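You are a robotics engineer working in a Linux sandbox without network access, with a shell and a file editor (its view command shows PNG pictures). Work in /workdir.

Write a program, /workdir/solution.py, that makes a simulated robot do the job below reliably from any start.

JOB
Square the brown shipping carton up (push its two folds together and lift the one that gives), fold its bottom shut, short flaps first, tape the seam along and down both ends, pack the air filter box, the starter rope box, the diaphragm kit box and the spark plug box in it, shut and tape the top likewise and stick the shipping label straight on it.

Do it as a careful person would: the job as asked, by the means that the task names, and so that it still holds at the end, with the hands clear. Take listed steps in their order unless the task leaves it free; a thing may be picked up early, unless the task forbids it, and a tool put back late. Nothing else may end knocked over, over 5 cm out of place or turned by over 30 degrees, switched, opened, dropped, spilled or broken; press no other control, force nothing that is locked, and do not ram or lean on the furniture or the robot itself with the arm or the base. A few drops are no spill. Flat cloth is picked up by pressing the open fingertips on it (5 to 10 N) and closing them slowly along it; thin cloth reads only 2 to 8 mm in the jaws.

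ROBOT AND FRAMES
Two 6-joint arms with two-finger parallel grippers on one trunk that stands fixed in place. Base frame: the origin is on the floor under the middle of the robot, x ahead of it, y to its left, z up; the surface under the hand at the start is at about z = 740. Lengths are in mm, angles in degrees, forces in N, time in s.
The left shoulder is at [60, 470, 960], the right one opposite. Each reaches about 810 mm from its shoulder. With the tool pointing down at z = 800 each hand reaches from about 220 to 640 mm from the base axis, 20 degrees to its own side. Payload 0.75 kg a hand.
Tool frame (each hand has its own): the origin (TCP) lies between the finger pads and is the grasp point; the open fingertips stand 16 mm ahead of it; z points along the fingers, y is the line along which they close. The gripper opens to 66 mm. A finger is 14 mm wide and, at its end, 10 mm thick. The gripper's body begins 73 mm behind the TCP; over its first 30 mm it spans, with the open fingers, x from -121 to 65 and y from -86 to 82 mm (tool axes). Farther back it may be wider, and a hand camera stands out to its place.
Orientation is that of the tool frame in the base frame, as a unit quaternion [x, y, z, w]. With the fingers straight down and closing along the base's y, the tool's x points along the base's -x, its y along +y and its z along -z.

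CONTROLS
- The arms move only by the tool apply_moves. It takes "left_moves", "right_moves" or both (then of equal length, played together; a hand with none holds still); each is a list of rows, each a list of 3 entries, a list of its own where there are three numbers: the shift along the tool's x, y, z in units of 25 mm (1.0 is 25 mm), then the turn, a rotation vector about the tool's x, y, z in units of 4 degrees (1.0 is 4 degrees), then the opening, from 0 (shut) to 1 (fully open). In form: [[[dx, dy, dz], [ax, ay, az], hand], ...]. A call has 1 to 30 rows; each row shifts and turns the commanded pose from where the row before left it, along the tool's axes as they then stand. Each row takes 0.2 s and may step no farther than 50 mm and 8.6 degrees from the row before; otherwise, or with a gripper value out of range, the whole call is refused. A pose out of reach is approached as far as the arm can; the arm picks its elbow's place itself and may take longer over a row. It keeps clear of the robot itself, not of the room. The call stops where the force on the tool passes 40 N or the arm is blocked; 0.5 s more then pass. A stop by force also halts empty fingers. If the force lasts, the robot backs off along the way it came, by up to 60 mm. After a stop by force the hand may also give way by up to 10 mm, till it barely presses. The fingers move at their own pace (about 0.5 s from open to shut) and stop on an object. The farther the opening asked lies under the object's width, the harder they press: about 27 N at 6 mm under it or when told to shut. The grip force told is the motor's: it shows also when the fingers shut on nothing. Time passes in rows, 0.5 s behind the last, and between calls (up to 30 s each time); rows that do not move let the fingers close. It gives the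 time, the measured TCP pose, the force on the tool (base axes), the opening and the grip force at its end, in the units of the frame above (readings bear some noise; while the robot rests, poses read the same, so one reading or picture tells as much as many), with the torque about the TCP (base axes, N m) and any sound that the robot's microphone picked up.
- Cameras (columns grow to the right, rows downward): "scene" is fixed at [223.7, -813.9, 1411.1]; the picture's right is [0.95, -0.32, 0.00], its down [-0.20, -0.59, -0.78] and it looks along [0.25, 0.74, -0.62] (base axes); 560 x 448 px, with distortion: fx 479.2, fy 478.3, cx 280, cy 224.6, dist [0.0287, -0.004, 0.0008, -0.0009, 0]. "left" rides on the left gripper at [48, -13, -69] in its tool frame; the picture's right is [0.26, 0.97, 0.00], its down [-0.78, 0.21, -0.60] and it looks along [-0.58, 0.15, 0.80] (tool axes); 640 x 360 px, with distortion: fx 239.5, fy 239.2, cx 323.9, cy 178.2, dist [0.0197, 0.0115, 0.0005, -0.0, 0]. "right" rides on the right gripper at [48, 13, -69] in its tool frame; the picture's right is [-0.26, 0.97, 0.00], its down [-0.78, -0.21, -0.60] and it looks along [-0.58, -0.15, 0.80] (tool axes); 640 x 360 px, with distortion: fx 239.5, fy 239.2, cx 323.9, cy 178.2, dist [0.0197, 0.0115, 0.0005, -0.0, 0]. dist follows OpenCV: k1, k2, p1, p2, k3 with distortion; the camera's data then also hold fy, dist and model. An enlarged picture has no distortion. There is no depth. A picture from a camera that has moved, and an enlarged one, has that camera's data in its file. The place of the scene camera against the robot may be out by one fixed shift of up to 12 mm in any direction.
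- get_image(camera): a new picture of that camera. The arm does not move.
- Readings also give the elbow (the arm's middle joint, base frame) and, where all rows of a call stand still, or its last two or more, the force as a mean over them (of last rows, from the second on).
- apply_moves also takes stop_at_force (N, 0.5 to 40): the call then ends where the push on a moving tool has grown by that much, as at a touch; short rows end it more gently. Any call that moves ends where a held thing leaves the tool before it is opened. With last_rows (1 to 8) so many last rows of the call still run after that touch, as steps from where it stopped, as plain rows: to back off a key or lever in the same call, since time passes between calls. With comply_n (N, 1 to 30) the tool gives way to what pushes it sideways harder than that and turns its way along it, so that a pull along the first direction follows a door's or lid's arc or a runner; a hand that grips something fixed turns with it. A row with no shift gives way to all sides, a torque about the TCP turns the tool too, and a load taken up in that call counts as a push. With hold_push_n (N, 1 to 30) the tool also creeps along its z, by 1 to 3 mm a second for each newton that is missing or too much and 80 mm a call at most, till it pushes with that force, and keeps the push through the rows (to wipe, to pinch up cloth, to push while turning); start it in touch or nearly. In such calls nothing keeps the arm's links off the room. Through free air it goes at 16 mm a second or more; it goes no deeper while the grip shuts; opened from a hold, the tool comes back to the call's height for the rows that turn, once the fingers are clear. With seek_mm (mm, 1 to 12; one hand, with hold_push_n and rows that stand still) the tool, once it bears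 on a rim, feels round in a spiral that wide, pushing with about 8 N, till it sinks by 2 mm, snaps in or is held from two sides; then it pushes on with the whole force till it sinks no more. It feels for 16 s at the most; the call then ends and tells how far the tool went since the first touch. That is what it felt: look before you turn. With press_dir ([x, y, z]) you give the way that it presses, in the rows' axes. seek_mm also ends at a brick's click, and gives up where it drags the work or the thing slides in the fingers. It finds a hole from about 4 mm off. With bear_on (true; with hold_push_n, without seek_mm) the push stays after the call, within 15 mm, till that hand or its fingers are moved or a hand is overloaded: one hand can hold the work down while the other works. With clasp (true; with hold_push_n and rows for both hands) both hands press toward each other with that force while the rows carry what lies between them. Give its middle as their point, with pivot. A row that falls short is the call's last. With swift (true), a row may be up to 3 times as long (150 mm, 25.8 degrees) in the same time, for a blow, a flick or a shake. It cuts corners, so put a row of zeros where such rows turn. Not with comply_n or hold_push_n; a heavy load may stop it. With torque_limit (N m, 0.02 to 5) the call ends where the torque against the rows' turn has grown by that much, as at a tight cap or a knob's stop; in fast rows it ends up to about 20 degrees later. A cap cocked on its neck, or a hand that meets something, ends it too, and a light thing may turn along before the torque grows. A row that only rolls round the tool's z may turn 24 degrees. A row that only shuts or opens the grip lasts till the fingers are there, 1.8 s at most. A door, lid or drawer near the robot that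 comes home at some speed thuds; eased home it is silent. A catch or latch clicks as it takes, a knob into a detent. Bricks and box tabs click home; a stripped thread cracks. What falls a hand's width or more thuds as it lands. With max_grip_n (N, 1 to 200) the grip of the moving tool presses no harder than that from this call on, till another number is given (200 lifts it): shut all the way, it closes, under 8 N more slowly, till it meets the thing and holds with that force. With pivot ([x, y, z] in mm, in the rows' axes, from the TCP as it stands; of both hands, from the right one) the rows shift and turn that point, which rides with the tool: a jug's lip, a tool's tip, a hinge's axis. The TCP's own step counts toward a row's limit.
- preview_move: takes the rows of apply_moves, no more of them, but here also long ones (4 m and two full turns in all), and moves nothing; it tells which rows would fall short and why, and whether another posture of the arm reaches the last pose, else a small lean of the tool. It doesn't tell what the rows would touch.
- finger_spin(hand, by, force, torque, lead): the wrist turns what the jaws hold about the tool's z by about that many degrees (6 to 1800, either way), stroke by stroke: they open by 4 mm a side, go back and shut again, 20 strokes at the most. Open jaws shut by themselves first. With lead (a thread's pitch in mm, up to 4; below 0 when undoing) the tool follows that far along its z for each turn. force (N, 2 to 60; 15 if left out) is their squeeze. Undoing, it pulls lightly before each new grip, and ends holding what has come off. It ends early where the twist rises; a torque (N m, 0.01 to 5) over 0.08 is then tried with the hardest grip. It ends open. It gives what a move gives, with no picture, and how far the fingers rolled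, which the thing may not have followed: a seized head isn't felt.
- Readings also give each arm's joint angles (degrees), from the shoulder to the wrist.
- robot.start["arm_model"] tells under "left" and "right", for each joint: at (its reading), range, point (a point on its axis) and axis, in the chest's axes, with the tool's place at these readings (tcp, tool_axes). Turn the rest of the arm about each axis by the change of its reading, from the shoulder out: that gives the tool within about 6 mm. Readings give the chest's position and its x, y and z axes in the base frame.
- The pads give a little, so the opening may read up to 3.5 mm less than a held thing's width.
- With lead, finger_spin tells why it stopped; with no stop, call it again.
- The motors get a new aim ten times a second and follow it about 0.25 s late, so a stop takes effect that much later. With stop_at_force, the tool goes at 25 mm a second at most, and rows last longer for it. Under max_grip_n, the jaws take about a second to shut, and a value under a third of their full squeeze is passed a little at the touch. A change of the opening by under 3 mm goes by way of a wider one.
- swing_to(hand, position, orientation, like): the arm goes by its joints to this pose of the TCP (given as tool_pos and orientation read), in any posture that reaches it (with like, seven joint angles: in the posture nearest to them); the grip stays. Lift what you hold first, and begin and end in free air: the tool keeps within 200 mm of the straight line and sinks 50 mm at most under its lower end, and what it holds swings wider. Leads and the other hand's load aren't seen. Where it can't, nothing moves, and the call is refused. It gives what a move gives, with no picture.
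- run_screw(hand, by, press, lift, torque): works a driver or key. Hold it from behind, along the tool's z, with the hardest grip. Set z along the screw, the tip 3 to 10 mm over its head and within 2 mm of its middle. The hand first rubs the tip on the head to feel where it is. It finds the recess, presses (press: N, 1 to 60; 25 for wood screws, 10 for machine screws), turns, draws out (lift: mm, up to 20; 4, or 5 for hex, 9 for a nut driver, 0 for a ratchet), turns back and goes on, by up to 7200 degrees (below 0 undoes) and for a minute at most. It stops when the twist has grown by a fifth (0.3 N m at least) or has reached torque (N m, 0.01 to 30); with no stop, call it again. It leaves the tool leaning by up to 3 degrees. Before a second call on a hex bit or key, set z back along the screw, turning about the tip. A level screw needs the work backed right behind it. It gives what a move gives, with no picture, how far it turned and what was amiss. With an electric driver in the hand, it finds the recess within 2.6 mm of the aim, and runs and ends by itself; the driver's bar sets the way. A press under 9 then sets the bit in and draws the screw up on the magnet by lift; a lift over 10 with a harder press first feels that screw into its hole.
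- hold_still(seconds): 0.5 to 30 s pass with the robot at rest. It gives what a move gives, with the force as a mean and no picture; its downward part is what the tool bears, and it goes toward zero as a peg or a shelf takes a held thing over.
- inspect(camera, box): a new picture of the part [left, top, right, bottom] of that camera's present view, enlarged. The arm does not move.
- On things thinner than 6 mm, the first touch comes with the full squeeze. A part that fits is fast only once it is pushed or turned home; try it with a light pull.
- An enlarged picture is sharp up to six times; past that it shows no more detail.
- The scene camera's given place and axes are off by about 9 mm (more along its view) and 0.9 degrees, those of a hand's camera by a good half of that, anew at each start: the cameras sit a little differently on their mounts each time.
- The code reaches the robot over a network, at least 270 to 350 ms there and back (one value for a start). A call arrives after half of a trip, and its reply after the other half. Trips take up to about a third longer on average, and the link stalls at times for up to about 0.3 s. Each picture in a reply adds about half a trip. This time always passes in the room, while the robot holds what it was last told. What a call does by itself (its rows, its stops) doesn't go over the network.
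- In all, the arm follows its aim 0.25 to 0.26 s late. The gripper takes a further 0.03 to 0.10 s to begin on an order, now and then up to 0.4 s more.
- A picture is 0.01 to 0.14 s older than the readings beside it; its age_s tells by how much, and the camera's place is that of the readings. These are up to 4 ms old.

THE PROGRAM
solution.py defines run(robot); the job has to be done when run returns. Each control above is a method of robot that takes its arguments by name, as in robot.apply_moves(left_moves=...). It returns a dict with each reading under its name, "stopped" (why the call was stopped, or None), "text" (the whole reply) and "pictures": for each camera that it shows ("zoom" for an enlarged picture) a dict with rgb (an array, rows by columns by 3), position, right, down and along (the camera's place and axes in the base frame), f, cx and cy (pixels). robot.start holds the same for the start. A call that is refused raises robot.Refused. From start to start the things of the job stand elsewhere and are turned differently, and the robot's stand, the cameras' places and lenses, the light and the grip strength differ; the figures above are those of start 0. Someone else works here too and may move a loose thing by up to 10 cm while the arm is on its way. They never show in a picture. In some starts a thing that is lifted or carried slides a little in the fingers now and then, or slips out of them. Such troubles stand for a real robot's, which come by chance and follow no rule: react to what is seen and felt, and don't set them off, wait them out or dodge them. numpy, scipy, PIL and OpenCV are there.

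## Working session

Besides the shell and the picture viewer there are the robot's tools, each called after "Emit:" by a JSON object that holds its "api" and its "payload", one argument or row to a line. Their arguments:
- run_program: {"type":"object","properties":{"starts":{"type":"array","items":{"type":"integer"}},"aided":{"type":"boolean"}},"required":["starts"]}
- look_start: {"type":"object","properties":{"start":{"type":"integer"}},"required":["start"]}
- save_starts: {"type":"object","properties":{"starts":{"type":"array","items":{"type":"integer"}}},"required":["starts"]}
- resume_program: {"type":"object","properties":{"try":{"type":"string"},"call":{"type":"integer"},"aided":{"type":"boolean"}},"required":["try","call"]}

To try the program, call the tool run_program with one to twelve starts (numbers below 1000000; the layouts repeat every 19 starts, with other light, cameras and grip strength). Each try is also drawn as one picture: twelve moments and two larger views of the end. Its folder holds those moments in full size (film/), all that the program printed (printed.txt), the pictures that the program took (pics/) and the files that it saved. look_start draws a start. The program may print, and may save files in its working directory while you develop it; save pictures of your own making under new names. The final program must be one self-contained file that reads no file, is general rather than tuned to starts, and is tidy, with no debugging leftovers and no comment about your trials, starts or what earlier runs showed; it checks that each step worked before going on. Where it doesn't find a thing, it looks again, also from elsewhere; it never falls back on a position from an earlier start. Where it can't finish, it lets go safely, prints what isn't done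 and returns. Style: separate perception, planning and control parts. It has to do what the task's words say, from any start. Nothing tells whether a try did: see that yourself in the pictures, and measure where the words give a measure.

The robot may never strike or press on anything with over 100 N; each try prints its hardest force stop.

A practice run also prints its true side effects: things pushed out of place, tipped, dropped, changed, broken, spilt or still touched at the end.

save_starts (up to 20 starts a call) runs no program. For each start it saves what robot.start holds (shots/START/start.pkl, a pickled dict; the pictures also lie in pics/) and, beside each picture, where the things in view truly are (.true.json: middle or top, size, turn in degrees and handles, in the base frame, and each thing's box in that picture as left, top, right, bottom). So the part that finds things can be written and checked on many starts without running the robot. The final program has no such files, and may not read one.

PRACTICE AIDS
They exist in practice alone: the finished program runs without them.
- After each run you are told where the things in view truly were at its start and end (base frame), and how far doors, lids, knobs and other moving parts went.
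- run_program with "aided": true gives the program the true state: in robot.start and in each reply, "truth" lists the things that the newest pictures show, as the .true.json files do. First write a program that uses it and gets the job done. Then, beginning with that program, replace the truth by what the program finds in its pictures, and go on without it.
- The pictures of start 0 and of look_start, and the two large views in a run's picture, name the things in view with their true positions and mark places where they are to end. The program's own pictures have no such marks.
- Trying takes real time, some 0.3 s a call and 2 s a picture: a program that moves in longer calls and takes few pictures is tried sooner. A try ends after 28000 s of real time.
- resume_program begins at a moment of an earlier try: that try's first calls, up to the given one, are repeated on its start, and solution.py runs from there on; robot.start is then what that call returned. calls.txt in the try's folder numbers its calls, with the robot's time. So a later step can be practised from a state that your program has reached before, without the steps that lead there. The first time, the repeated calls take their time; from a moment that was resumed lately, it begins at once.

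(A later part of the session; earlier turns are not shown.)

```bash
cd /workdir; cat src/b_camera.py src/c_things.py
```

```text
# ======================================================================================
# Perception: cameras and their calibration
# ======================================================================================

class View:
    """One picture with its camera; the camera's axes are right, down and along."""

    def __init__(self, picture):
        self.rgb = np.asarray(picture["rgb"])
        u, _, vt = np.linalg.svd(np.column_stack([picture[k] for k in ("right", "down", "along")]))
        self.pose = self.told = Pose(picture["position"], u @ vt)
        self.focal = vec(picture["f"], picture.get("fy", picture["f"]))
        self.centre = vec(picture["cx"], picture["cy"]) - 0.5
        self.dist = np.array(picture.get("dist", np.zeros(5)), float)
        self.smooth = cv2.GaussianBlur(self.rgb.astype(np.float32), (0, 0), 0.6)
        self.size = vec(self.rgb.shape[1], self.rgb.shape[0])

    def masks(self):
        return colour_masks(self)

    def project(self, points, pose=None):
        pose = pose or self.pose
        local = (np.asarray(points, float) - pose.pos) @ pose.rot
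        depth = np.maximum(local[..., 2], 1.0)
        x, y = local[..., 0] / depth, local[..., 1] / depth
        k1, k2, p1, p2 = self.dist[:4]
        r2 = np.minimum(x * x + y * y, 4.0)
        radial = 1 + k1 * r2 + k2 * r2 * r2
        x, y = x * radial + 2 * p1 * x * y + p2 * (r2 + 2 * x * x), y * radial + p1 * (r2 + 2 * y * y) + 2 * p2 * x * y
        return np.stack([x, y], -1) * self.focal + self.centre

    def rays(self, pixels, pose=None):
        """Directions of sight through the pixels."""
        flat = (np.asarray(pixels, float).reshape(-1, 1, 2) - self.centre) / self.focal
        flat = cv2.undistortPoints(flat, np.eye(3), self.dist).reshape(-1, 2)
        return np.c_[flat, np.ones(len(flat))] @ (pose or self.pose).rot.T

    def on_level(self, pixels, z, pose=None):
        """Where the pixels lie if they are at height z."""
        pose = pose or self.pose
        rays = self.rays(pixels, pose)
        return pose.pos + rays * ((z - pose.pos[2]) / np.minimum(rays[:, 2:], -1e-3))

    def shows(self, pixels, border=3):
        return ((pixels >= border) & (pixels < self.size - 1 - border)).all(-1)


def sample(image, pixels):
    """The image's values at these (column, row) places."""
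    if image.ndim == 3:
        return np.stack([sample(image[..., k], pixels) for k in range(image.shape[2])], -1)
    return map_coordinates(image, [pixels[..., 1], pixels[..., 0]], order=1, mode="nearest")


def grown(mask, by):
    """The mask grown by so many pixels, or shrunk if that is negative."""
    kernel = cv2.getStructuringElement(cv2.MORPH_ELLIPSE, (2 * abs(by) + 1,) * 2)
    return (cv2.dilate if by > 0 else cv2.erode)(mask.astype(np.uint8), kernel) > 0


def blobs(mask, least):
    """The connected parts of a mask that have at least so many pixels, largest first."""
    count, labels, stats, _ = cv2.connectedComponentsWithStats(mask.astype(np.uint8), connectivity=4)
    order = sorted(range(1, count), key=lambda k: -stats[k, cv2.CC_STAT_AREA])
    return [labels == k for k in order if stats[k, cv2.CC_STAT_AREA] >= least]


def outline_of(mask):
    contours, _ = cv2.findContours(mask.astype(np.uint8), cv2.RETR_EXTERNAL, cv2.CHAIN_APPROX_NONE)
    return np.concatenate(contours).reshape(-1, 2).astype(float)


def pixels_of(mask):
    return np.argwhere(mask)[:, ::-1].astype(float)


def silhouette(view, parts, scale=1):
    """The pixels that convex parts cover, each part given by its corner points."""
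    cover = np.zeros((int(view.size[1]) // scale, int(view.size[0]) // scale), np.uint8)
    for part in parts:
        pixels = np.clip((view.project(part) + 0.5) / scale - 0.5, -4000, 4000)
        cv2.fillConvexPoly(cover, cv2.convexHull(np.int32(np.round(8 * pixels))), 1, shift=3)
    return cover > 0


def at_pixels(mask, pixels):
    column, row = np.moveaxis(np.round(pixels).astype(int), -1, 0)
    return mask[np.clip(row, 0, mask.shape[0] - 1), np.clip(column, 0, mask.shape[1] - 1)]


def softened(residuals, scale):
    """Residuals whose squares make the Cauchy loss, so that stray ones count little."""
    return np.sign(residuals) * np.sqrt(np.log1p((residuals / scale) ** 2))


def finger_mask(view):
    """The dark pixels where the fingers of the camera's own hand are; they take on the colour of things near them."""
    fingers = [finger_points(view.opening, side) for side in (1, -1)]
    parts = [view.tool @ np.concatenate([finger, finger[-4:] * (1.2, 1, 1.5)]) for finger in fingers]
    return grown(silhouette(view, parts), 12) & (view.smooth.max(2) < 75)


def colour_masks(view):
    """The picture's pixels by colour. The table's own green takes out the camera's colour cast."""
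    logs, light = np.log(cv2.GaussianBlur(view.smooth, (0, 0), 0.6) + 4), view.smooth.max(2)
    red, blue = logs[..., 0] - logs[..., 1], logs[..., 2] - logs[..., 1]
    table = (np.abs(red + 0.15) < 0.12) & (np.abs(blue + 0.14) < 0.13) & (light > 60)
    if table.mean() > 0.02:
        red, blue = red - np.median(red[table]) - 0.14, blue - np.median(blue[table]) - 0.14
    masks = {"table": np.hypot(red + 0.14, blue + 0.14) < 0.085,
             "card": (red > 0.05) & (red < 0.44) & (blue < -0.1) & (blue > -0.72) & (light > 45),
             "carton": (red > 0.03) & (red < 0.6) & (red - blue > 0.22),
             "blue": (blue > 0.17) & (red < -0.17),
             "green": (red < -0.33) & (blue < -0.2),
             "red": (red > 0.55) & (blue > -0.5),
             "yellow": (blue < -0.62) & (red < 0.1 - 0.22 * blue) & (red > -0.15),
             "white": (np.hypot(red, blue) < 0.1) & (light > 150)}
    masks["pale"] = (light > 1.2 * np.median(light[table] if table.any() else light)) & ~masks["card"] & ~masks["table"]
    fingers, shade = finger_mask(view), (red < -0.07) & (red + blue < -0.12)
    grey = (light < 85) & (light - view.smooth.min(2) < 8 + 0.12 * light) & ~shade
    return {"robot": grown(grown(grey, -3), 3) | fingers, **{name: mask & (light > 22) & ~fingers for name, mask in masks.items()}}


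class Calibration:
    """How an arm and its camera truly lie against their readings."""

    SPREAD = vec(1, 0.6, 0.4, 3, 1.5, 3, 5, 5, 5, 0.5, 0.5, 0.5, 2.5, 2.5, 1)

    def __init__(self, hand, values=np.zeros(15)):
        self.hand, self.values = hand, np.array(values)
        self.joint_zero, self.base_shift = self.values[:6], self.values[12:]
        self.mount_shift, self.mount_turn = self.values[6:9], rot_of(self.values[9:12])

    def tool(self, read, q):
        """The tool's true pose, from its read pose and joint angles."""
        slip = forward(self.hand, q + self.joint_zero) @ forward(self.hand, q).inv()
        return (slip @ read).shifted(self.base_shift)

    def camera(self, told, read, q):
        mount = read.inv() @ told
        return self.tool(read, q) @ Pose(mount.pos + self.mount_shift, self.mount_turn @ mount.rot)


# The flat carton, in axes at the middle of its lower long wall: x toward the fold that
# rises, y toward the top flaps.
FLAT_LEFT, FLAT_RIGHT, FLAT_HALF_WIDTH, FLAT_TOP = -110.5, 260.5, 127.0, 12.3
FLAT_MIDDLE = (FLAT_LEFT + FLAT_RIGHT) / 2


def flat_edges(spacing=7.0):
    """Points on the flat carton's outline, with their outward directions and the layer they are on."""
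    def slope(x):
        return 6.9 + (x + 110) * 0.036

    edges = [((-111, -44, 6.9), (-111, 44, 6.9), (-1, 0, 0), 0), ((261, -47, FLAT_TOP), (261, 47, FLAT_TOP), (1, 0, 0), 0)]
    for s in (1, -1):
        edges += [((-104, 127 * s, 3), (34, 127 * s, 3), (0, s, 0), 1),
                  ((-104, 123.2 * s, slope(-104)), (34, 123.2 * s, slope(34)), (0, s, 0), 2),
                  ((46, 127 * s, FLAT_TOP), (254, 127 * s, FLAT_TOP), (0, s, 0), 0),
                  ((-108, 54 * s, 6.9), (-108, 120 * s, 6.9), (-1, 0, 0), 0),
                  ((258, 54 * s, FLAT_TOP), (258, 124 * s, FLAT_TOP), (1, 0, 0), 0)]
    rows = [np.r_[point, out, layer] for a, b, out, layer in edges
            for point in np.linspace(a, b, int(np.linalg.norm(np.subtract(a, b)) / spacing) + 1)]
    rows = np.array(rows)
    return rows[:, :3], rows[:, 3:6], rows[:, 6]


def flat_blob(view, near=None):
    """The flat carton's pixels: the card-coloured patch of the right size on the table."""
    best, best_area = None, 25e3
    for blob in blobs(grown(grown(view.masks["card"], 2), -4), 1500):
        points = view.on_level(outline_of(blob), TABLE + 10)[:, :2].astype(np.float32)
        middle, sides, _ = cv2.minAreaRect(points)
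        area = cv2.contourArea(cv2.convexHull(points))
        off = np.hypot(*np.subtract(middle, (400, -70) if near is None else near[:2]))
        if off < 260 and max(sides) < 480 and min(sides) < 350 and area > best_area:
            best, best_area = grown(blob, 2), area
    return best


def flat_rim(view, blob):
    """The blob's outline where it is the carton's own, not a finger's or the picture's."""
    rim = outline_of(blob)[::3]
    return rim[view.shows(rim) & (sample(grown(view.masks["robot"], 6).astype(np.float32), rim) == 0)]


def off_flat_outline(points, flat):
    local = np.abs((flat.inv() @ points)[:, :2] - (FLAT_MIDDLE, 0)) - ((FLAT_RIGHT - FLAT_LEFT) / 2 - 2, FLAT_HALF_WIDTH)
    return np.linalg.norm(np.maximum(local, 0), axis=1) + np.minimum(local.max(1), 0)


def find_flat(view):
    """The flat carton's pose from one picture, or None. Its slots tell which end is which."""
    blob = flat_blob(view)
    if blob is None:
        return None
    points = view.on_level(flat_rim(view, blob), TABLE + 10)
    middle = view.on_level(pixels_of(blob)[::7], TABLE + 10).mean(0)

    def pose(x):
        return on_table(x[0], x[1], x[2]) @ Pose((-FLAT_MIDDLE, 0, 0))

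    fits = [least_squares(lambda x: softened(off_flat_outline(points, pose(x)), 12), (middle[0], middle[1], yaw))
            for yaw in range(-180, 0, 30)]
    x = min(fits, key=lambda fit: fit.cost).x
    own = view.masks["robot"].astype(np.float32)

    def slot_depth(flat):
        grid = np.array([[(40 + dx, s * y, 11) for dx in np.arange(-30, 31)] for s in (1, -1) for y in range(65, 115, 6)])
        pixels = view.project(flat @ grid)
        red = sample(view.smooth[..., 0], pixels)
        clear = (sample(own, pixels).max(1) == 0) & view.shows(pixels).all(1)
        return np.median((np.median(red, 1) - red.min(1))[clear]) if clear.any() else 25.0

    return max((pose(x), pose(x + (0, 0, 180))), key=slot_depth)


def card_edges(view, camera, points, outward, reach):
    """Near each outline point, where bright card ends: the pixels, their normals, and which were found."""
    pixels = view.project(points, camera)
    along = view.project(points + np.cross(outward, UP), camera) - pixels
    normal = np.c_[along[:, 1], -along[:, 0]] / np.linalg.norm(along, axis=1)[:, None]
    normal *= np.sign(((view.project(points + outward, camera) - pixels) * normal).sum(1))[:, None]
    steps = np.arange(-reach, reach + 0.01, 0.25)
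    probes, out = pixels[:, None] + steps[:, None] * normal[:, None], normal[:, None]
    red, card = view.smooth[..., 0], view.masks["card"].astype(np.float32)
    drop = sample(red, probes - 0.8 * out) - sample(red, probes + 0.8 * out)
    drop *= (sample(card, probes - 2.5 * out) > 0.5) & (sample(card, probes + 8 * out) < 0.5)
    peak = drop.argmax(1)
    weight = np.maximum(drop - 0.6 * drop.max(1, keepdims=True), 0) * (np.abs(steps - steps[peak, None]) <= 1.5)
    found = pixels + normal * ((weight @ steps) / (weight.sum(1) + 1e-6))[:, None]
    good = (drop.max(1) > 15) & (peak > 0) & (peak < len(steps) - 1) & view.shows(found)
    return found, normal, good & (sample(grown(view.masks["robot"], 5).astype(np.float32), found) == 0)


def flat_matches(view, camera, flat, reach):
    """Outline points (in the carton's axes) that this picture shows, with their pixels and normals."""
    points, outward, layer = flat_edges()
    lower, upper = (view.project(flat @ points[layer == k], camera) for k in (1, 2))
    out = view.project(flat @ (points + outward)[layer == 2], camera) - upper
    use = layer == 0
    use[layer == 1] = ((lower - upper) * out).sum(1) > 0
    use[layer == 2] = ~use[layer == 1]
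    found, normal, good = card_edges(view, camera, flat @ points[use], outward[use] @ flat.rot.T, reach)
    return points[use][good], found[good], normal[good]


def flat_misses(view, camera, flat, matches):
    points, found, normal = matches
    return ((view.project(flat @ points, camera) - found) * normal).sum(1)


def refine_flat(views, flat):
    """The flat carton's pose fitted to its edges in calibrated pictures; None if they do not show it near there."""
    x = start = vec(*flat.pos[:2], flat.yaw)

    def misses(x):
        return np.concatenate([flat_misses(view, view.pose, on_table(*x), found) for view, found in zip(views, matches)])

    for reach in (12, 5, 3):
        matches = [flat_matches(view, view.pose, on_table(*x), reach) for view in views]
        x = least_squares(lambda x: np.r_[softened(misses(x), reach / 3), (x - start) / (8, 8, 2)], x).x
    return on_table(*x) if (np.abs(misses(x)) < 2.5).sum() > 0.2 * len(flat_edges()[0]) * len(views) else None


def calibrate(views, flat):
    """Both arms' calibrations and the flat carton's pose, fitted to the hands' pictures of it.

    Also gives, for each picture, the part of its outline points that the fit meets within a pixel.
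    """
    rims = [(view, flat_blob(view, flat @ (FLAT_MIDDLE, 0, 0))) for view in views]
    rims = [(view, flat_rim(view, blob)) for view, blob in rims if blob is not None]
    start = np.r_[np.zeros(30), flat.pos[:2], flat.yaw]
    spread = np.r_[Calibration.SPREAD, Calibration.SPREAD, 100, 100, 30]

    def unpack(x):
        arms = {hand: Calibration(hand, x[15 * k:15 * k + 15]) for k, hand in enumerate(HANDS)}
        return arms, on_table(*x[30:])

    def camera(arms, view):
        return arms[view.hand].camera(view.told, view.read, view.joints)

    def rough(x, scale):
        arms, flat = unpack(x)
        off = [off_flat_outline(view.on_level(rim[::2], TABLE + 10, camera(arms, view)), flat) for view, rim in rims]
        return np.r_[0.3 * softened(np.concatenate(off), scale), (x - start) / spread]

    def misses(x, matches):
        arms, flat = unpack(x)
        return [flat_misses(view, camera(arms, view), flat, found) for view, found in zip(views, matches)]

    def fine(x, matches, scale):
        return np.r_[0.5 * softened(np.concatenate(misses(x, matches)), scale), (x - start) / spread]

    x = start
    for scale in (20, 5):
        x = least_squares(rough, x, args=(scale,), x_scale=spread, max_nfev=8).x
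    for reach, scale in ((7, 1.5), (3, 0.5), (2, 0.4)):
        arms, flat = unpack(x)
        matches = [flat_matches(view, camera(arms, view), flat, reach) for view in views]
        x = least_squares(fine, x, args=(matches, scale), x_scale=spread, max_nfev=6).x
    return (*unpack(x), [float((np.abs(miss) < 1).sum()) / len(flat_edges()[0]) for miss in misses(x, matches)])


# ======================================================================================
# Perception: finding things by their outlines
# ======================================================================================

def outline_points(view, parts):
    """Points on the parts' joint outline, as blends of their corner points, with its outward normals."""
    points, blends, normals, first = np.concatenate(parts), [], [], 0
    for part in parts:
        pixels = view.project(part)
        hull = cv2.convexHull(np.float32(pixels), returnPoints=False).ravel()
        for a, b in zip(hull, np.roll(hull, -1)):
            along = pixels[b] - pixels[a]
            count = min(int(np.linalg.norm(along) / 5 + 0.5), 24)
            for share in (np.arange(count) + 0.5) / max(count, 1):
                blends.append(np.bincount((first + a, first + b), (1 - share, share), len(points)))
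                normal = unit((along[1], -along[0]))
                normals.append(normal * np.sign(normal @ (pixels[a] - pixels.mean(0))))
        first += len(part)
    blends, normals = np.reshape(blends, (-1, len(points))), np.reshape(normals, (-1, 2))
    pixels = view.project(blends @ points)
    outer = ~at_pixels(silhouette(view, parts), pixels + 3 * normals) | ~view.shows(pixels)
    return blends[outer], normals[outer]


def mask_edges(view, mask, pixels, normals, reach):
    """Where the mask ends near each pixel, along its normal; the colours place that to a part of a pixel."""
    steps = np.arange(-reach - 4, reach + 4.5)
    inside = at_pixels(mask, pixels[:, None] + steps[:, None] * normals[:, None]).astype(float)
    fall = np.lib.stride_tricks.sliding_window_view(inside, 8, axis=1) @ np.repeat((0.25, -0.25), 4)
    places = steps[:fall.shape[1]] + 3.5
    best = (fall - 0.3 * np.abs(places) / reach).argmax(1)
    rough, fine = pixels + places[best, None] * normals, np.linspace(-3, 3, 13)
    colours = sample(view.smooth, rough[:, None] + fine[:, None] * normals[:, None])
    change = np.linalg.norm(np.diff(colours, axis=1), axis=2) ** 3 + 1e-6
    shift = change @ (fine[1:] - 0.25) / change.sum(1)
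    return rough + shift[:, None] * normals, fall[np.arange(len(best)), best] > 0.7


class Fit:
    """A model fitted to its outline in pictures, each with a mask of the thing.

    The model gives the thing's convex parts for some values. "seen" is the share of the outline
    that the pictures show, "met" the share of that which the fit meets, and "doubt" how far
    each value may be off.
    """

    def __init__(self, sights, model, start, spread, reaches=(12, 5, 3), within=1.5):
        self.values = start = np.array(start, float)
        hidden = [grown(view.masks["robot"] & ~mask, 3) for view, mask in sights]
        for reach in reaches:
            parts, matches, shown, total = model(self.values), [], 0, 0
            for (view, mask), robot in zip(sights, hidden):
                blends, normals = outline_points(view, parts)
                pixels = view.project(blends @ np.concatenate(parts))
                found, good = mask_edges(view, mask, pixels, normals, reach)
                clear = view.shows(pixels, 4) & ~at_pixels(robot, pixels)
                good &= clear & view.shows(found, 4) & ~at_pixels(robot, found)
                matches.append((view, blends[good], found[good], normals[good]))
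                shown, total = shown + clear.sum(), total + len(clear)

            def misses(values):
                points = np.concatenate(model(values))
                return np.concatenate([((view.project(blends @ points) - found) * normals).sum(1) for view, blends, found, normals in matches])

            solution = least_squares(lambda values: np.r_[softened(misses(values), reach / 4), (values - start) / spread],
                                     self.values, x_scale=spread, max_nfev=6)
            self.values = solution.x
        self.seen, self.met = shown / max(total, 1), (np.abs(misses(self.values)) < within).sum() / max(shown, 1)
        self.doubt = 2 * np.sqrt(np.diag(np.linalg.inv(solution.jac.T @ solution.jac)))


def filled(mask):
    hull = cv2.convexHull(np.int32(outline_of(mask)))
    return cv2.fillConvexPoly(np.zeros(mask.shape, np.uint8), hull, 1) > 0


def patches(view, colour, level, size, near=None, gaps=0.05):
    """The patches of a colour that would be a thing of about that size (mm) at that height: each filled, with its place.

    Gaps of up to twice that share of the size are bridged.
    """
    gaps = 1 + int(gaps * size * view.focal[0] / max(view.pose.pos[2] - level, 110))
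    for blob in blobs(grown(grown(view.masks[colour], gaps), -gaps), 80)[:8]:
        blob = filled(blob)
        place = view.on_level(pixels_of(blob).mean(0), level)[0]
        span = np.sqrt(blob.sum()) * ((place - view.pose.pos) @ view.pose.rot[:, 2]) / view.focal[0]
        within = np.hypot(*(place - near)[:2]) < 170 if near is not None else 190 < place[0] < 800 and abs(place[1]) < 720
        if within and 0.5 * size < span < 1.9 * size:
            yield blob, place


def best_fit(fits, seen=0.6, met=0.7):
    return max((fit for fit in fits if fit.seen > seen and fit.met > met and fit.doubt[:3].max() < 6), key=lambda fit: fit.met, default=None)


def with_pale_print(view, blob):
    """A box's patch with the white band and the glare that belong to it."""
    pale = view.masks["pale"] & grown(blob, int(np.sqrt(blob.sum()) / 2.5))
    return filled(blobs(grown(grown(blob | pale, 1), -1), 1)[0])


def find_box(view, name, near=None, tumbled=False, others=()):
    """A box on the table outside the other things' blocks, as its pose and half sizes, or None.

    One that has tumbled may lie on any face.
    """
    def pose(values, half):
        return on_table(*values, TABLE + half[2])

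    flat, found = BOXES[name], []
    for patch, place in patches(view, BOX_COLOURS[name], TABLE + 1.3 * flat[2], 2 * np.sqrt(flat[0] * flat[1]), near, gaps=0.2):
        if any(off_block(place, *block) < 15 for block in others):
            continue
        for handicap, half in zip((0, 0.08, 0.08), (flat, flat[[0, 2, 1]], flat[[1, 2, 0]]) if tumbled else (flat,)):
            for blob in (with_pale_print(view, patch), patch):
                reach = np.sqrt(blob.sum()) / 5
                fit = best_fit([Fit([(view, blob)], lambda values: [pose(values, half) @ corners(half)], (*place[:2], yaw), (30, 30, 40),
                                    (max(reach, 8), max(reach / 2, 5), 4), 1 + reach / 12) for yaw in (0, 45, 90, 135)], seen=0.5, met=0.6)
                if fit:
                    found.append((fit.met - handicap, (pose(fit.values, half), half)))
                    if fit.met > 0.85:
                        break
    return max(found, key=lambda pair: pair[0])[1] if found else None


def box_in_carton(view, name, carton):
    """Whether the view shows the box's colour inside the open carton."""
    inside = carton.standing @ (corners(vec(HALF_LENGTH, HALF_WIDTH, 0))[::2] + SHORT_HINGE * UP)
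    return (view.masks[BOX_COLOURS[name]] & silhouette(view, [inside])).sum() > 150


def find_label(view, near=None, level=LABEL_LEVEL):
    """The pose of the label that lies flat at that height, or None. Its y points away from the robot."""
    fits = []
    for blob, place in patches(view, "white", level, 93, near):
        fits += [Fit([(view, blob)], lambda values: [on_table(*values, level) @ corners(LABEL_HALF)[::2]],
                     (*place[:2], yaw), (30, 30, 40), (16, 6, 4), 2.5) for yaw in (-135, -90, -45, 0)]
    fit = best_fit(fits)
    return fit and on_table(*fit.values[:2], wrap(fit.values[2] + 90, 180) - 90, level)


def gun_reds():
    """The gun's red parts: the rounded handle and the face of the hub."""
    handle = [(x * (HANDLE_HALF[0] - inset), y * width, z * height) for x, y, z in corners(np.ones(3))
              for inset, width, height in ((4, 11, 10), (4, 6, 15), (0, 7, 11))]
    hub = [(HUB_RADIUS * cosd(a), HUB_RADIUS * sind(a), 27) for a in range(0, 360, 15)]
    return [HANDLE + handle, ROLL + hub]


def find_gun(view, near=None):
    """The pose of the tape gun as it lies with its roll up, or None."""
    red, reds, fits = view.masks["red"], gun_reds(), []
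    spine = HANDLE + np.linspace(-1, 1, 12)[:, None] * (55, 0, 0)
    for _, place in patches(view, "red", GUN_LEVEL + 27, 66, None if near is None else near @ ROLL):
        poses = [on_table(*place[:2], yaw, GUN_LEVEL) @ Pose(-ROLL) for yaw in range(-180, 180, 4)]
        covered = [(at_pixels(red, pixels) & view.shows(pixels)).mean() for pixels in (view.project(pose @ spine) for pose in poses)]
        start = poses[np.argmax(np.convolve(covered, (1, 2, 3, 2, 1), "same"))]
        fits.append(Fit([(view, red)], lambda values: [on_table(*values, GUN_LEVEL) @ part for part in reds],
                        (*start.pos[:2], start.yaw), (30, 30, 20), (16, 8, 5), 3))
    fit = best_fit(fits, seen=0.55)
    return fit and on_table(*fit.values, GUN_LEVEL)


def fit_carton(sights, carton, place, shear):
    """The fit of the carton's place, corner and open flaps, with the carton that it gives."""
    loose = [flap for flap, angle in carton.flaps.items() if angle < 80 and carton.flap(*flap).rot[2, 1] > 0.3]

    def model(values):
        return Carton.resting(*values[:3], carton.roll, {**carton.flaps, **dict(zip(loose, values[4:]))}, values[3])

    fit = Fit(sights, lambda values: model(values).parts(), (*place, carton.corner, *(carton.flaps[flap] for flap in loose)),
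              (30, 30, 12, shear, *(1 + min(abs(carton.flaps[flap]), 8) for flap in loose)), (18, 8, 4), 2)
    fit.carton = model(fit.values)
    return fit


def likely_places(sights, carton):
    """The places round the carton's supposed one where its shape covers the most card and the least else."""
    worths = [np.where(mask, 1.0, np.where(view.masks["robot"], 0.0, -2.0))[2::4, 2::4] for view, mask in sights]
    thought = vec(*carton.pose.pos[:2], carton.pose.yaw)
    shape = on_table(*thought).inv() @ carton.parts()

    def overlap(place):
        return sum(worth[silhouette(view, on_table(*place) @ shape, 4)].sum() for (view, _), worth in zip(sights, worths))

    steps = itertools.product(range(-120, 121, 24), range(-120, 121, 24), range(-36, 37, 12))
    return sorted((thought + step for step in steps), key=overlap)[-4:]


def find_carton(views, guesses, shear=2.0):
    """The carton, fitted from the ways in which it may stand; None if it is not seen."""
    sights = [(view, grown(grown(view.masks["carton"], 1), -1)) for view in views]
    fit = best_fit([fit_carton(sights, carton, (*carton.pose.pos[:2], carton.pose.yaw), shear) for carton in guesses], seen=0.35, met=0.6)
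    fit = fit or best_fit([fit_carton(sights, carton, place, shear) for carton in guesses
                           for place in likely_places(sights, carton)], seen=0.35, met=0.5)
    return fit and fit.carton


def gone_from(view, parts):
    """Whether the view shows bare table where those parts should be."""
    cover = grown(silhouette(view, parts), -10) & ~view.masks["robot"]
    return (cover & view.masks["table"]).sum() > 0.04 * cover.sum() + 100


def tape_share(views, points, normal, across):
    """At what share of the points a view shows another hue than on the card 45 mm to their side; None if none shows them."""
    shown, differs = np.zeros((2, len(points)), bool)
    for view in views:
        for side in (1, -1):
            pair = view.project(np.stack([points + 8 * side * across, points + 48 * side * across]))
            sight = view.pose.pos - points
            clear = (view.shows(pair) & ~at_pixels(view.masks["robot"], pair)).all(0) & (sight @ normal > 0.3 * np.linalg.norm(sight, axis=1))
            logs = np.log(sample(view.smooth, pair) + 4)
            hues = logs[..., ::2] - logs[..., 1:2]
            shown |= clear
            differs |= clear & (np.linalg.norm(hues[0] - hues[1], axis=1) > 0.09)
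    return differs.sum() / shown.sum() if shown.sum() >= 3 else None


class TableMap:
    """Which cells of the table's plane were seen to be bare table, and which were seen white."""

    CELL = 10.0
    PLACES = np.stack([*np.mgrid[180:820:CELL, -300:700:CELL], np.full((64, 100), TABLE)], -1)

    def __init__(self, views):
        self.bare, self.white = np.zeros((2, *self.PLACES.shape[:2]), bool)
        for view in views:
            sight = self.PLACES - view.pose.pos
            pixels = view.project(self.PLACES)
            shown = view.shows(pixels) & (sight @ view.pose.rot[:, 2] > 100) & (np.linalg.norm(sight, axis=2) < -2.6 * sight[..., 2])
            self.bare |= shown & at_pixels(grown(view.masks["table"], -1), pixels)
            self.white |= shown & at_pixels(view.masks["white"], pixels)

    def all_in(self, cells, points):
        index = np.round((points - self.PLACES[0, 0])[:, :2] / self.CELL).astype(int)
        return ((index >= 0) & (index < cells.shape)).all() and cells[tuple(index.T)].all()

    def covered_by(self, blocks, margin):
        return np.any([off_block(self.PLACES, pose, half + (0, 0, 100)) < margin for pose, half in blocks], axis=0)

    def usable(self, loose):
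        """The cells where a thing can be put, once the loose blocks are out of the way."""
        table = grown(grown(self.bare, -1), 1)
        return grown(grown(table | (self.covered_by(loose, 25) & filled(table)), 2), -3)

    def board(self, known):
        """Blocks for the white board that leans back on its foot behind the things, if it was seen."""
        found = blobs(self.white & ~grown(grown(self.bare, -1), 1) & ~self.covered_by(known, 35) & (self.PLACES[..., 0] > 540), 40)
        if not found:
            return []
        x, y, _ = self.PLACES[found[0]].T
        foot = y[x < x.min() + 60]
        return [(Pose((x.min() - 10 + back + 100, (foot.min() + foot.max()) / 2, TABLE)), vec(100, np.ptp(foot) / 2 + 30, height))
                for back, height in ((0, 60), (25, 130), (60, 280))]
```

```bash
cd /workdir; cat src/a_geometry.py; cat dev/h.py
```

```text
"""Squares up, tapes, packs, shuts and labels a shipping carton with two arms.

Parts: geometry and kinematics, perception, control, planning, and the job's steps.
Lengths are in mm, angles in degrees, forces in N; places are in the base frame.
"""
import contextlib
import functools
import itertools
import re

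import cv2
import numpy as np
from scipy.ndimage import map_coordinates
from scipy.optimize import least_squares
from scipy.spatial.distance import cdist
from scipy.spatial.transform import Rotation


class Failure(Exception):
    """A step could not be finished."""


# ======================================================================================
# Geometry and kinematics
# ======================================================================================

TABLE = 740.0
HANDS = ("left", "right")
SIDE = {"left": 1, "right": -1}
X, Y, UP = np.eye(3)
POINTING_DOWN = np.diag([-1.0, 1.0, -1.0])
JOINT_RANGE = np.array([[-175, 175], [-104, 70], [2, 178], [-175, 175], [-105, 126], [-175, 175]], float)
ELBOW_OFFSET, UPPER_ARM, FOREARM, WRIST_TO_TCP = 59.5, 300.0, 300.0, 199.7
UPRIGHT_WRIST = np.array([0, 0, 90, 0, 80, 0], float)
FULL_OPENING = 66.0
TIP = 16.0


def vec(*values):
    return np.array(values, float)


def unit(v):
    return np.asarray(v, float) / np.linalg.norm(v)


def cosd(a):
    return np.cos(np.radians(a))


def sind(a):
    return np.sin(np.radians(a))


def bearing(v):
    return float(np.degrees(np.arctan2(v[1], v[0])))


def wrap(angle, period=360.0):
    return (angle + period / 2) % period - period / 2


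def rot_x(a):
    c, s = cosd(a), sind(a)
    return np.array([[1, 0, 0], [0, c, -s], [0, s, c]])


def rot_y(a):
    c, s = cosd(a), sind(a)
    return np.array([[c, 0, s], [0, 1, 0], [-s, 0, c]])


def rot_z(a):
    c, s = cosd(a), sind(a)
    return np.array([[c, -s, 0], [s, c, 0], [0, 0, 1]])


def rot_of(rotvec):
    return cv2.Rodrigues(np.radians(np.asarray(rotvec, float)))[0]


def rotvec_of(rot):
    return np.degrees(Rotation.from_matrix(rot).as_rotvec())


def axes_from(z, x=None, y=None):
    """Axes with z as given, and x or y as near to the given direction as can be."""
    z = unit(z)
    if y is None:
        y = np.cross(z, x)
    x = unit(np.cross(y, z))
    return np.column_stack([x, np.cross(z, x), z])


class Pose:
    """A place and three axes (the columns of rot)."""

    def __init__(self, pos=(0, 0, 0), rot=np.eye(3)):
        self.pos, self.rot = np.array(pos, float), np.array(rot, float)

    def __matmul__(self, other):
        if isinstance(other, Pose):
            return Pose(self.pos + self.rot @ other.pos, self.rot @ other.rot)
        return np.asarray(other, float) @ self.rot.T + self.pos

    def inv(self):
        return Pose(-self.rot.T @ self.pos, self.rot.T)

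    def shifted(self, by):
        return Pose(self.pos + by, self.rot)

    def advanced(self, by):
        return self.shifted(by * self.rot[:, 2])

    def toward(self, other, part):
        turn = rot_of(part * rotvec_of(self.rot.T @ other.rot))
        return Pose(self.pos + part * (other.pos - self.pos), self.rot @ turn)

    def gap(self, other):
        """Distance and angle to another pose."""
        return np.linalg.norm(other.pos - self.pos), np.linalg.norm(rotvec_of(self.rot.T @ other.rot))

    @property
    def yaw(self):
        return bearing(self.rot[:, 0])


def on_table(x, y, yaw=0.0, z=TABLE):
    return Pose((x, y, z), rot_z(yaw))


def corners(half):
    return np.array(list(itertools.product((-1, 1), repeat=3))) * half


def off_block(points, pose, half):
    """How far the points are outside a block with those half sizes; below 0 inside it."""
    over = np.abs((points - pose.pos) @ pose.rot) - half
    return np.linalg.norm(np.maximum(over, 0), axis=-1) + np.minimum(over.max(-1), 0)


def footprint(pose, half):
    """Points round the sides of a block, at its middle's height."""
    return pose @ (np.array([(x, y, 0) for x in np.linspace(-1, 1, 5) for y in np.linspace(-1, 1, 3) if max(abs(x), abs(y)) == 1]) * half)


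def finger_points(opening, side):
    """Points on one finger, in tool axes, from its tip back."""
    return np.array([(k * x, side * (opening / 2 + y * thick), z)
                     for x, thick, z in ((4, 5, TIP), (16, 14, -12), (29, 22, -40)) for k in (1, -1) for y in (0, 1)], float)


def shoulder(hand):
    return vec(60, 470 * SIDE[hand], 960)


def arm_points(hand, q):
    """Elbow, wrist and tool pose at these joint angles."""
    s = -SIDE[hand]
    rot = rot_z(s * q[0]) @ rot_y(q[1])
    elbow = shoulder(hand) + rot @ vec(ELBOW_OFFSET, 0, UPPER_ARM)
    rot = rot @ rot_y(q[2])
    wrist = elbow + FOREARM * rot[:, 2]
    rot = rot @ rot_z(s * q[3]) @ rot_y(q[4]) @ rot_z(s * q[5])
    return elbow, wrist, Pose(wrist + WRIST_TO_TCP * rot[:, 2], rot)


def forward(hand, q):
    return arm_points(hand, q)[2]


def joint_axes(hand, q):
    """A point on each joint's axis, and the axes."""
    s = -SIDE[hand]
    elbow, wrist, tool = arm_points(hand, q)
    across = rot_z(s * q[0])[:, 1]
    fore = rot_z(s * q[0]) @ rot_y(q[1] + q[2]) @ rot_z(s * q[3])
    return (np.array([shoulder(hand), shoulder(hand), elbow, wrist, wrist, wrist]),
            np.array([s * UP, across, across, s * fore[:, 2], fore[:, 1], s * tool.rot[:, 2]]))


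def joint_torques(hand, q, point, force):
    """The joints' torques (N m) that a force at that point makes."""
    origins, axes = joint_axes(hand, q)
    return (np.cross(point - origins, force) * axes).sum(1) / 1000


def postures(hand, pose):
    """Both sets of joint angles (wrist flipped or not) that give the pose, whatever the ranges."""
    s = -SIDE[hand]
    wrist = pose.pos - WRIST_TO_TCP * pose.rot[:, 2] - shoulder(hand)
    out, upper = np.hypot(wrist[0], wrist[1]), np.hypot(ELBOW_OFFSET, UPPER_ARM)
    cos_bend = (wrist @ wrist - upper ** 2 - FOREARM ** 2) / (2 * upper * FOREARM)
    if abs(cos_bend) > 1:
        return []
    bend, lead = np.degrees(np.arccos(cos_bend)), bearing((UPPER_ARM, ELBOW_OFFSET))
    q1, q3 = bearing(wrist), bend + lead
    q2 = bearing((wrist[2], out)) - bearing((upper + FOREARM * cos_bend, FOREARM * sind(bend))) - lead
    m = (rot_z(q1) @ rot_y(q2 + q3)).T @ pose.rot
    q5 = np.degrees(np.arccos(np.clip(m[2, 2], -1, 1)))
    return [vec(s * q1, q2, q3, s * bearing(k * m[:, 2]), k * q5, s * bearing((-k * m[2, 0], k * m[2, 1])))
            for k in (1, -1)]


def joint_room(q):
    """How far the joints are from the ends of their ranges; a nearly straight arm counts as an end."""
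    return min(np.minimum(q - JOINT_RANGE[:, 0], JOINT_RANGE[:, 1] - q).min(), q[2] - 20)


def inverse(hand, pose, near=UPRIGHT_WRIST, room=0.0):
    """The reachable posture nearest to the given one, or None."""
    found = [q for q in postures(hand, pose) if joint_room(q) >= room]
    return min(found, key=lambda q: np.abs(q - near)[3:].sum(), default=None)


def line(start, *goals, step=30.0, turn=6.0):
    """Poses along straight lines through the goals, in steps of at most that length and turn."""
    path = []
    for goal in goals:
        distance, angle = start.gap(goal)
        count = max(1, int(np.ceil(max(distance / step, angle / turn) - 1e-6)))
        path += [start.toward(goal, k / count) for k in range(1, count + 1)]
        start = goal
    return path


def joint_line(hand, start, goal, step=36.0, turn=7.0):
    """Joint angles along a straight line in joint space, in steps that keep the tool to those limits."""
    fine = np.linspace(start, goal, 25)
    poses = [forward(hand, q) for q in fine]
    cost = np.cumsum([0] + [max(np.divide(a.gap(b), (step, turn))) + 1e-6 for a, b in zip(poses, poses[1:])])
    parts = np.interp(np.linspace(0, cost[-1], int(np.ceil(cost[-1])) + 1), cost, np.linspace(0, 1, 25))
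    return [start + part * (goal - start) for part in parts[1:]]


# The carton's measures, from hinge to hinge: half its length and width, the card's thickness,
# and for the long and the short flaps how far their hinges are from the middle.
HALF_LENGTH, HALF_WIDTH, CARD, FLAP = 110.0, 75.0, 3.5, 76.2
LONG_HINGE, SHORT_HINGE = 50.8, 46.8
HALF_OUTSIDE = vec(HALF_LENGTH + CARD, HALF_WIDTH + CARD, LONG_HINGE + CARD / 2)
WALLS, BOTTOM, TOP = ("left", "right", "front", "back"), -1, 1


class Carton:
    """The carton in axes at its middle: x toward the right wall, y toward the front wall, z toward the top.

    The corner angle is 0 when it is flat and 90 when it is square; a flap's is 0 when open and 90 when shut.
    """

    def __init__(self, pose, corner=90.0, flaps=None):
        self.pose, self.corner = pose, corner
        self.flaps = {**{(wall, end): 0.0 for wall in WALLS for end in (BOTTOM, TOP)}, **(flaps or {})}

    @staticmethod
    def resting(x, y, yaw, roll, flaps=None, corner=90.0):
        """The carton on the table, rolled about its length: upright at 0, on its front at -90, bottom up at 180."""
        pose = Pose((x, y, 0), rot_z(yaw) @ rot_x(roll))
        return Carton(pose.shifted(UP * (TABLE - Carton(pose, corner, flaps).points()[:, 2].min())), corner, flaps)

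    @staticmethod
    def lying(front, corner):
        """The carton that lies on its front wall, whose middle is at that place on the table."""
        middle = (HALF_WIDTH * cosd(corner), 0, CARD + HALF_WIDTH * sind(corner))
        return Carton(front @ Pose(middle, rot_x(-90)), corner)

    def wall(self, name):
        """Axes in the middle of a wall's card, with y toward the top and z outward."""
        across = vec(cosd(self.corner), -sind(self.corner), 0)
        if name in ("left", "right"):
            middle, outward = vec(HALF_LENGTH, 0, 0), np.cross(UP, across)
        else:
            middle, outward = -HALF_WIDTH * across, vec(0, 1, 0)
        sign = 1 if name in ("right", "front") else -1
        return self.pose @ Pose(sign * (middle + outward * CARD / 2), axes_from(sign * outward, y=UP))

    def flap(self, name, end, angle=None):
        """Axes in the middle of a flap's hinge, with y toward its free edge and z outward."""
        hinge = SHORT_HINGE if name in ("left", "right") else LONG_HINGE
        angle = self.flaps[name, end] if angle is None else angle
        return self.wall(name) @ Pose((0, end * hinge, 0), rot_z(90 - 90 * end) @ rot_x(-angle))

    def panels(self):
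        """Each wall and flap by name: the axes in its middle, and its half sizes."""
        found = {}
        for name in WALLS:
            half, hinge = (HALF_WIDTH, SHORT_HINGE) if name in ("left", "right") else (HALF_LENGTH, LONG_HINGE)
            found[name] = self.wall(name), vec(half, hinge, CARD / 2)
            for end in (BOTTOM, TOP):
                found[name, end] = self.flap(name, end) @ Pose((0, FLAP / 2, 0)), vec(half - 2, FLAP / 2, CARD / 2)
        return found

    def points(self):
        """The corners of all its panels."""
        return np.concatenate([pose @ corners(half) for pose, half in self.panels().values()])

    def rim(self):
        """Points along the edges of all its panels."""
        square = np.concatenate([np.linspace(a, b, 7) for a, b in (((-1, -1), (1, -1)), ((-1, 1), (1, 1)), ((-1, -1), (-1, 1)), ((1, -1), (1, 1)))])
        return np.concatenate([pose @ (np.c_[square, np.ones(len(square))] * half) for pose, half in self.panels().values()])

    def parts(self):
        return self.points().reshape(-1, 8, 3)

    def moved(self, pose):
        return Carton(pose, self.corner, self.flaps)

    @property
    def front(self):
        """Where the middle of the front wall is on the table, when the carton lies on it."""
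        return on_table(*self.wall("front").pos[:2], self.pose.yaw)

    @property
    def roll(self):
        return 90.0 * round(bearing((self.pose.rot[2, 2], self.pose.rot[2, 1])) / 90)

    @property
    def upper_end(self):
        return TOP if self.pose.rot[2, 2] > 0 else BOTTOM

    @property
    def standing(self):
        """Level axes in the middle of the carton that stands on one of its ends."""
        return Pose(self.pose.pos, rot_z(self.pose.yaw))

    def upper_flaps(self):
        """The flaps of the upper end, by where they are as seen from the robot."""
        end = self.upper_end
        far, near = ("front", "back") if end == TOP else ("back", "front")
        return {"left": ("left", end), "right": ("right", end), "far": (far, end), "near": (near, end)}

    def set_upper(self, **angles):
        self.flaps.update({self.upper_flaps()[place]: angle for place, angle in angles.items()})


# The tape gun, in axes at its middle as it lies: x from the handle to the roller, y toward the roll.
GUN_LEVEL, GUN_WEIGHT = TABLE + 29, 4.5
GUN_MASS_CENTRE, ROLL, ROLL_RADIUS, ROLLER, ROLLER_RADIUS = vec(30, 0, 0), vec(35.5, 8.5, 0), 55.0, vec(141.5, -51, 0), 12.0
HANDLE, HANDLE_HALF, HUB_RADIUS = vec(-88.5, -17, 0), vec(65, 11, 15), 37.0
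GUN_BLOCKS = ([(Pose(HANDLE), HANDLE_HALF), (Pose((110, -38, 0)), vec(44, 25, 29))] +
              [(Pose(ROLL, rot_z(turn)), vec(52, 22, 29)) for turn in range(0, 180, 45)])

# Half sizes of the boxes, and of the label, whose y points along it into its feeder.
BOXES = {"air filter box": vec(42, 28, 17), "starter rope box": vec(33, 27, 15),
         "diaphragm kit box": vec(36, 24, 11), "spark plug box": vec(44, 13, 13)}
BOX_COLOURS = dict(zip(BOXES, ("blue", "green", "red", "yellow")))
LABEL_LEVEL, LABEL_HALF = TABLE + 75, vec(38, 57, 0)
FEEDER, FEEDER_HALF = vec(0, 26, -37.5), vec(60, 59, 37.5)
"""development harness"""
import pickle,os,sys,time,glob
import numpy as np
np.set_printoptions(precision=1,suppress=True,linewidth=200)
import lib
from lib import *
DRY=False
class Counted:
    def __init__(s,robot,n=0):
        s._r=robot; s.heard=[]; s.n=n; s.start=robot.start; s.Refused=robot.Refused; s.truth={}; s._t(robot.start); s.log=open('log.txt','a')
    def _t(s,r):
        for t in r.get('truth',[]) or []: s.truth[t['name'].replace('brown shipping carton ','').replace('brown shipping ','')]=t
        s.fresh={t['name'].replace('brown shipping carton ','').replace('brown shipping ','') for t in r.get('truth',[]) or []}
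    def __getattr__(s,k):
        f=getattr(s._r,k)
        def g(**kw):
            s.n+=1; r=f(**kw); s._t(r)
            if 'left_tool_pos' in r:
                o={a:b for a,b in kw.items() if not a.endswith('_moves')}
                s.log.write(f"#{s.n} {k} {o} rows={[len(kw[a]) for a in kw if a.endswith('_moves')]} t={r['t']} L{r['left_tool_pos']} F{r['left_contact_force']} w{r['left_width']} R{r['right_tool_pos']} F{r['right_contact_force']} w{r['right_width']} stop={r['stopped']}\n")
                extra=[l for l in r['text'].split('\n') if not l.startswith(('left_','right_','chest','t:','truth')) and l.strip() and 'joints allow' not in l]
                if any('out of reach' in l for l in extra): print('SHORT',s.n,[l for l in extra if 'out of reach' in l][0][-110:])
                s.heard+=[f'{s.n}:'+l[7:] for l in extra if l.startswith('heard')]
                if extra: s.log.write('   '+' | '.join(extra)[:600]+'\n')
            else: s.log.write(f"#{s.n} {k} {kw}\n")
            s.log.flush()
            return r
        return g
def checkpoint(rig,name,**state):
    rig.wait(0.5); rb=rig.robot; rig.robot=None; rep=rig.reply; rig.reply=None
    pickle.dump(dict(rig=rig,n=rb.n,t=rep['t'],state=state,truth=rb.truth),open(f'ck_{name}.pkl','wb')); rig.robot=rb; rig.reply=rep
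    print('CK',name,os.path.basename(os.getcwd()),'call',rb.n,'t',rep['t'])
def begin(robot,name='*'):
    """fresh rig, or that of the checkpoint that matches the resumed moment"""
    if robot.start['t']<0.01: return Rig(Counted(robot)),None
    st=os.path.basename(os.getcwd()).split('_')[1]
    for f in sorted(glob.glob(f'/workdir/runs/*_{st}*/ck_{name}.pkl'),reverse=True):
        d=pickle.load(open(f,'rb'))
        if abs(d['t']-robot.start['t'])<40 and all(np.abs(d['rig'].arms[h].read.pos-robot.start[h+'_tool_pos']).max()<4.0 for h in HANDS):
            rig=d['rig']
            for a in rig.arms.values():
                for k,v in vars(Arm(a.hand,robot.start)).items(): a.__dict__.setdefault(k,v)
                if a.push is None: a.push=np.zeros(3)
            rig.sounds=[]
            rig.robot=Counted(robot,d['n']); rig.robot.truth={**d['truth'],**rig.robot.truth}; rig.take(robot.start); print('resumed',f[14:]); return rig,d['state']
    raise SystemExit(f"no checkpoint at t={robot.start['t']}")
def keep(name,view,rig=None):
    sm=view.smooth; view.smooth=None; view.__dict__.pop("masks",None)
    if rig: view.truth={k:rig.robot.truth[k] for k in rig.robot.fresh}
    pickle.dump(view,open(name+'.view','wb')); view.smooth=sm; return view
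def load(f):
    v=pickle.load(open(f,'rb')); v.smooth=cv2.GaussianBlur(v.rgb.astype(np.float32),(0,0),0.6); return v
def show(rig,tag='',hs=HANDS):
    for h in hs:
        a=rig.arms[h]; print(f"{tag} t={rig.reply['t']} {h[0]} p{a.pose.pos} d{a.pose.pos-a.goal.pos} r{rotvec_of(a.pose.rot@a.goal.rot.T)} F{a.force} w{a.width}",rig.reply['stopped'] or '')
def angles(rig):
    T=rig.robot.truth; o=[]
    for k in ('right wall','left wall','back wall'):
        if k in rig.robot.fresh: o.append(f"{k[0]}W={T[k]['now']:.0f}")
    for e in ('bottom','top'):
        o.append(e[0].upper()+'['+' '.join(f"{s[0]}{T[f'{s} {e} flap']['now']:.0f}" for s in ('left','right','front','back') if f'{s} {e} flap' in rig.robot.fresh)+']')
    c=T.get('carton')
    if c: o.append(f"c{[int(v) for v in c['centre']]} y{c['yaw']:.0f} t{c['tilt']}"+('' if 'carton' in rig.robot.fresh else '?'))
    return ' '.join(o)
def zoom(rig,hand,v,p,half=53):
    c=v.project(p); c=np.clip(c,(half,half*9/16),(640-half,360-half*9/16)); return rig.look(hand,[c[0]-half,c[1]-half*9/16,c[0]+half,c[1]+half*9/16])
def gun_truth(rig):
    g=rig.robot.truth['red tape gun']; return g
def true_carton(rig,look=True):
    """carton from truth: any walls in view"""
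    if look: rig.look('scene')
    T=rig.robot.truth; fr=rig.robot.fresh; pts=[]
    names={'front':'carton','left':'left wall','right':'right wall','back':'back wall'}
    th=[(180-T[n]['now'] if w=='back' else T[n]['now']) for w,n in names.items() if n in fr and w!='front']
    flaps={(w,e):T[f'{w} {en} flap']['now'] for w in WALLS for e,en in((BOTTOM,'bottom'),(TOP,'top')) if f'{w} {en} flap' in T}
    c=Carton(Pose(),np.mean(th) if th else 90,flaps); Pn=c.panels()
    for w,n in names.items():
        if n in fr: pts.append((Pn[w][0].pos,T[n]['centre']))
        for e,en in((BOTTOM,'bottom'),(TOP,'top')):
            n=f'{w} {en} flap'
            if n in fr: pts+= [(Pn[w,e][0].pos,T[n]['centre']),(c.flap(w,e).pos,T[n]['pivot'])]
    A,B=np.array(pts,float).transpose(1,0,2); R=Rotation.align_vectors(B-B.mean(0),A-A.mean(0))[0].as_matrix()
    c.pose=Pose(B.mean(0)-R@A.mean(0),R); c.rms=np.abs(c.pose@A-B).max(); return c
def tell(c):
    R=c.pose.rot; return f"K{c.pose.pos.round().astype(int)} y{c.pose.yaw:.0f} Z{np.round(R[:2,2]*57.3).astype(int)} c{c.corner:.0f} "+' '.join(f"{'BT'[e>0]}[{' '.join(f'{c.flaps[w,e]:.0f}' for w in WALLS)}]" for e in(BOTTOM,TOP))
def heard(rig):
    h,rig.robot.heard=rig.robot.heard,[]; return ' '.join(h)
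def cal14():
    d=pickle.load(open('/workdir/runs/056_start14/ck_lspot.pkl','rb')); C={h:d['rig'].arms[h].calibration for h in HANDS}; V={}
    for f in glob.glob('/workdir/runs/008_start14/*.view'):
        v=load(f); v.pose=C[v.hand].camera(v.told,v.read,v.joints); V[os.path.basename(f)[:-5]]=v
    return V
def dots(im,v,pts,col=(255,255,0),s=1):
    for p in v.project(np.reshape(pts,(-1,3))):
        if np.abs(p).max()<3000: cv2.circle(im,tuple(((p+.5)*s).astype(int).tolist()),1,col,-1)
def edges_of(pose,half,n=12):
    c=corners(np.asarray(half,float)); return pose@np.concatenate([np.linspace(c[i],c[i^k],n) for i in range(8) for k in(1,2,4) if i<i^k])
def sheet(ims,cols,size=None):
    if size: ims=[cv2.resize(i,size,interpolation=cv2.INTER_AREA) for i in ims]
    ims=list(ims)+[ims[0]*0]*(-len(ims)%cols); cv2.imwrite('/workdir/v/a.png',cv2.vconcat([cv2.hconcat(ims[k:k+cols]) for k in range(0,len(ims),cols)]))
```

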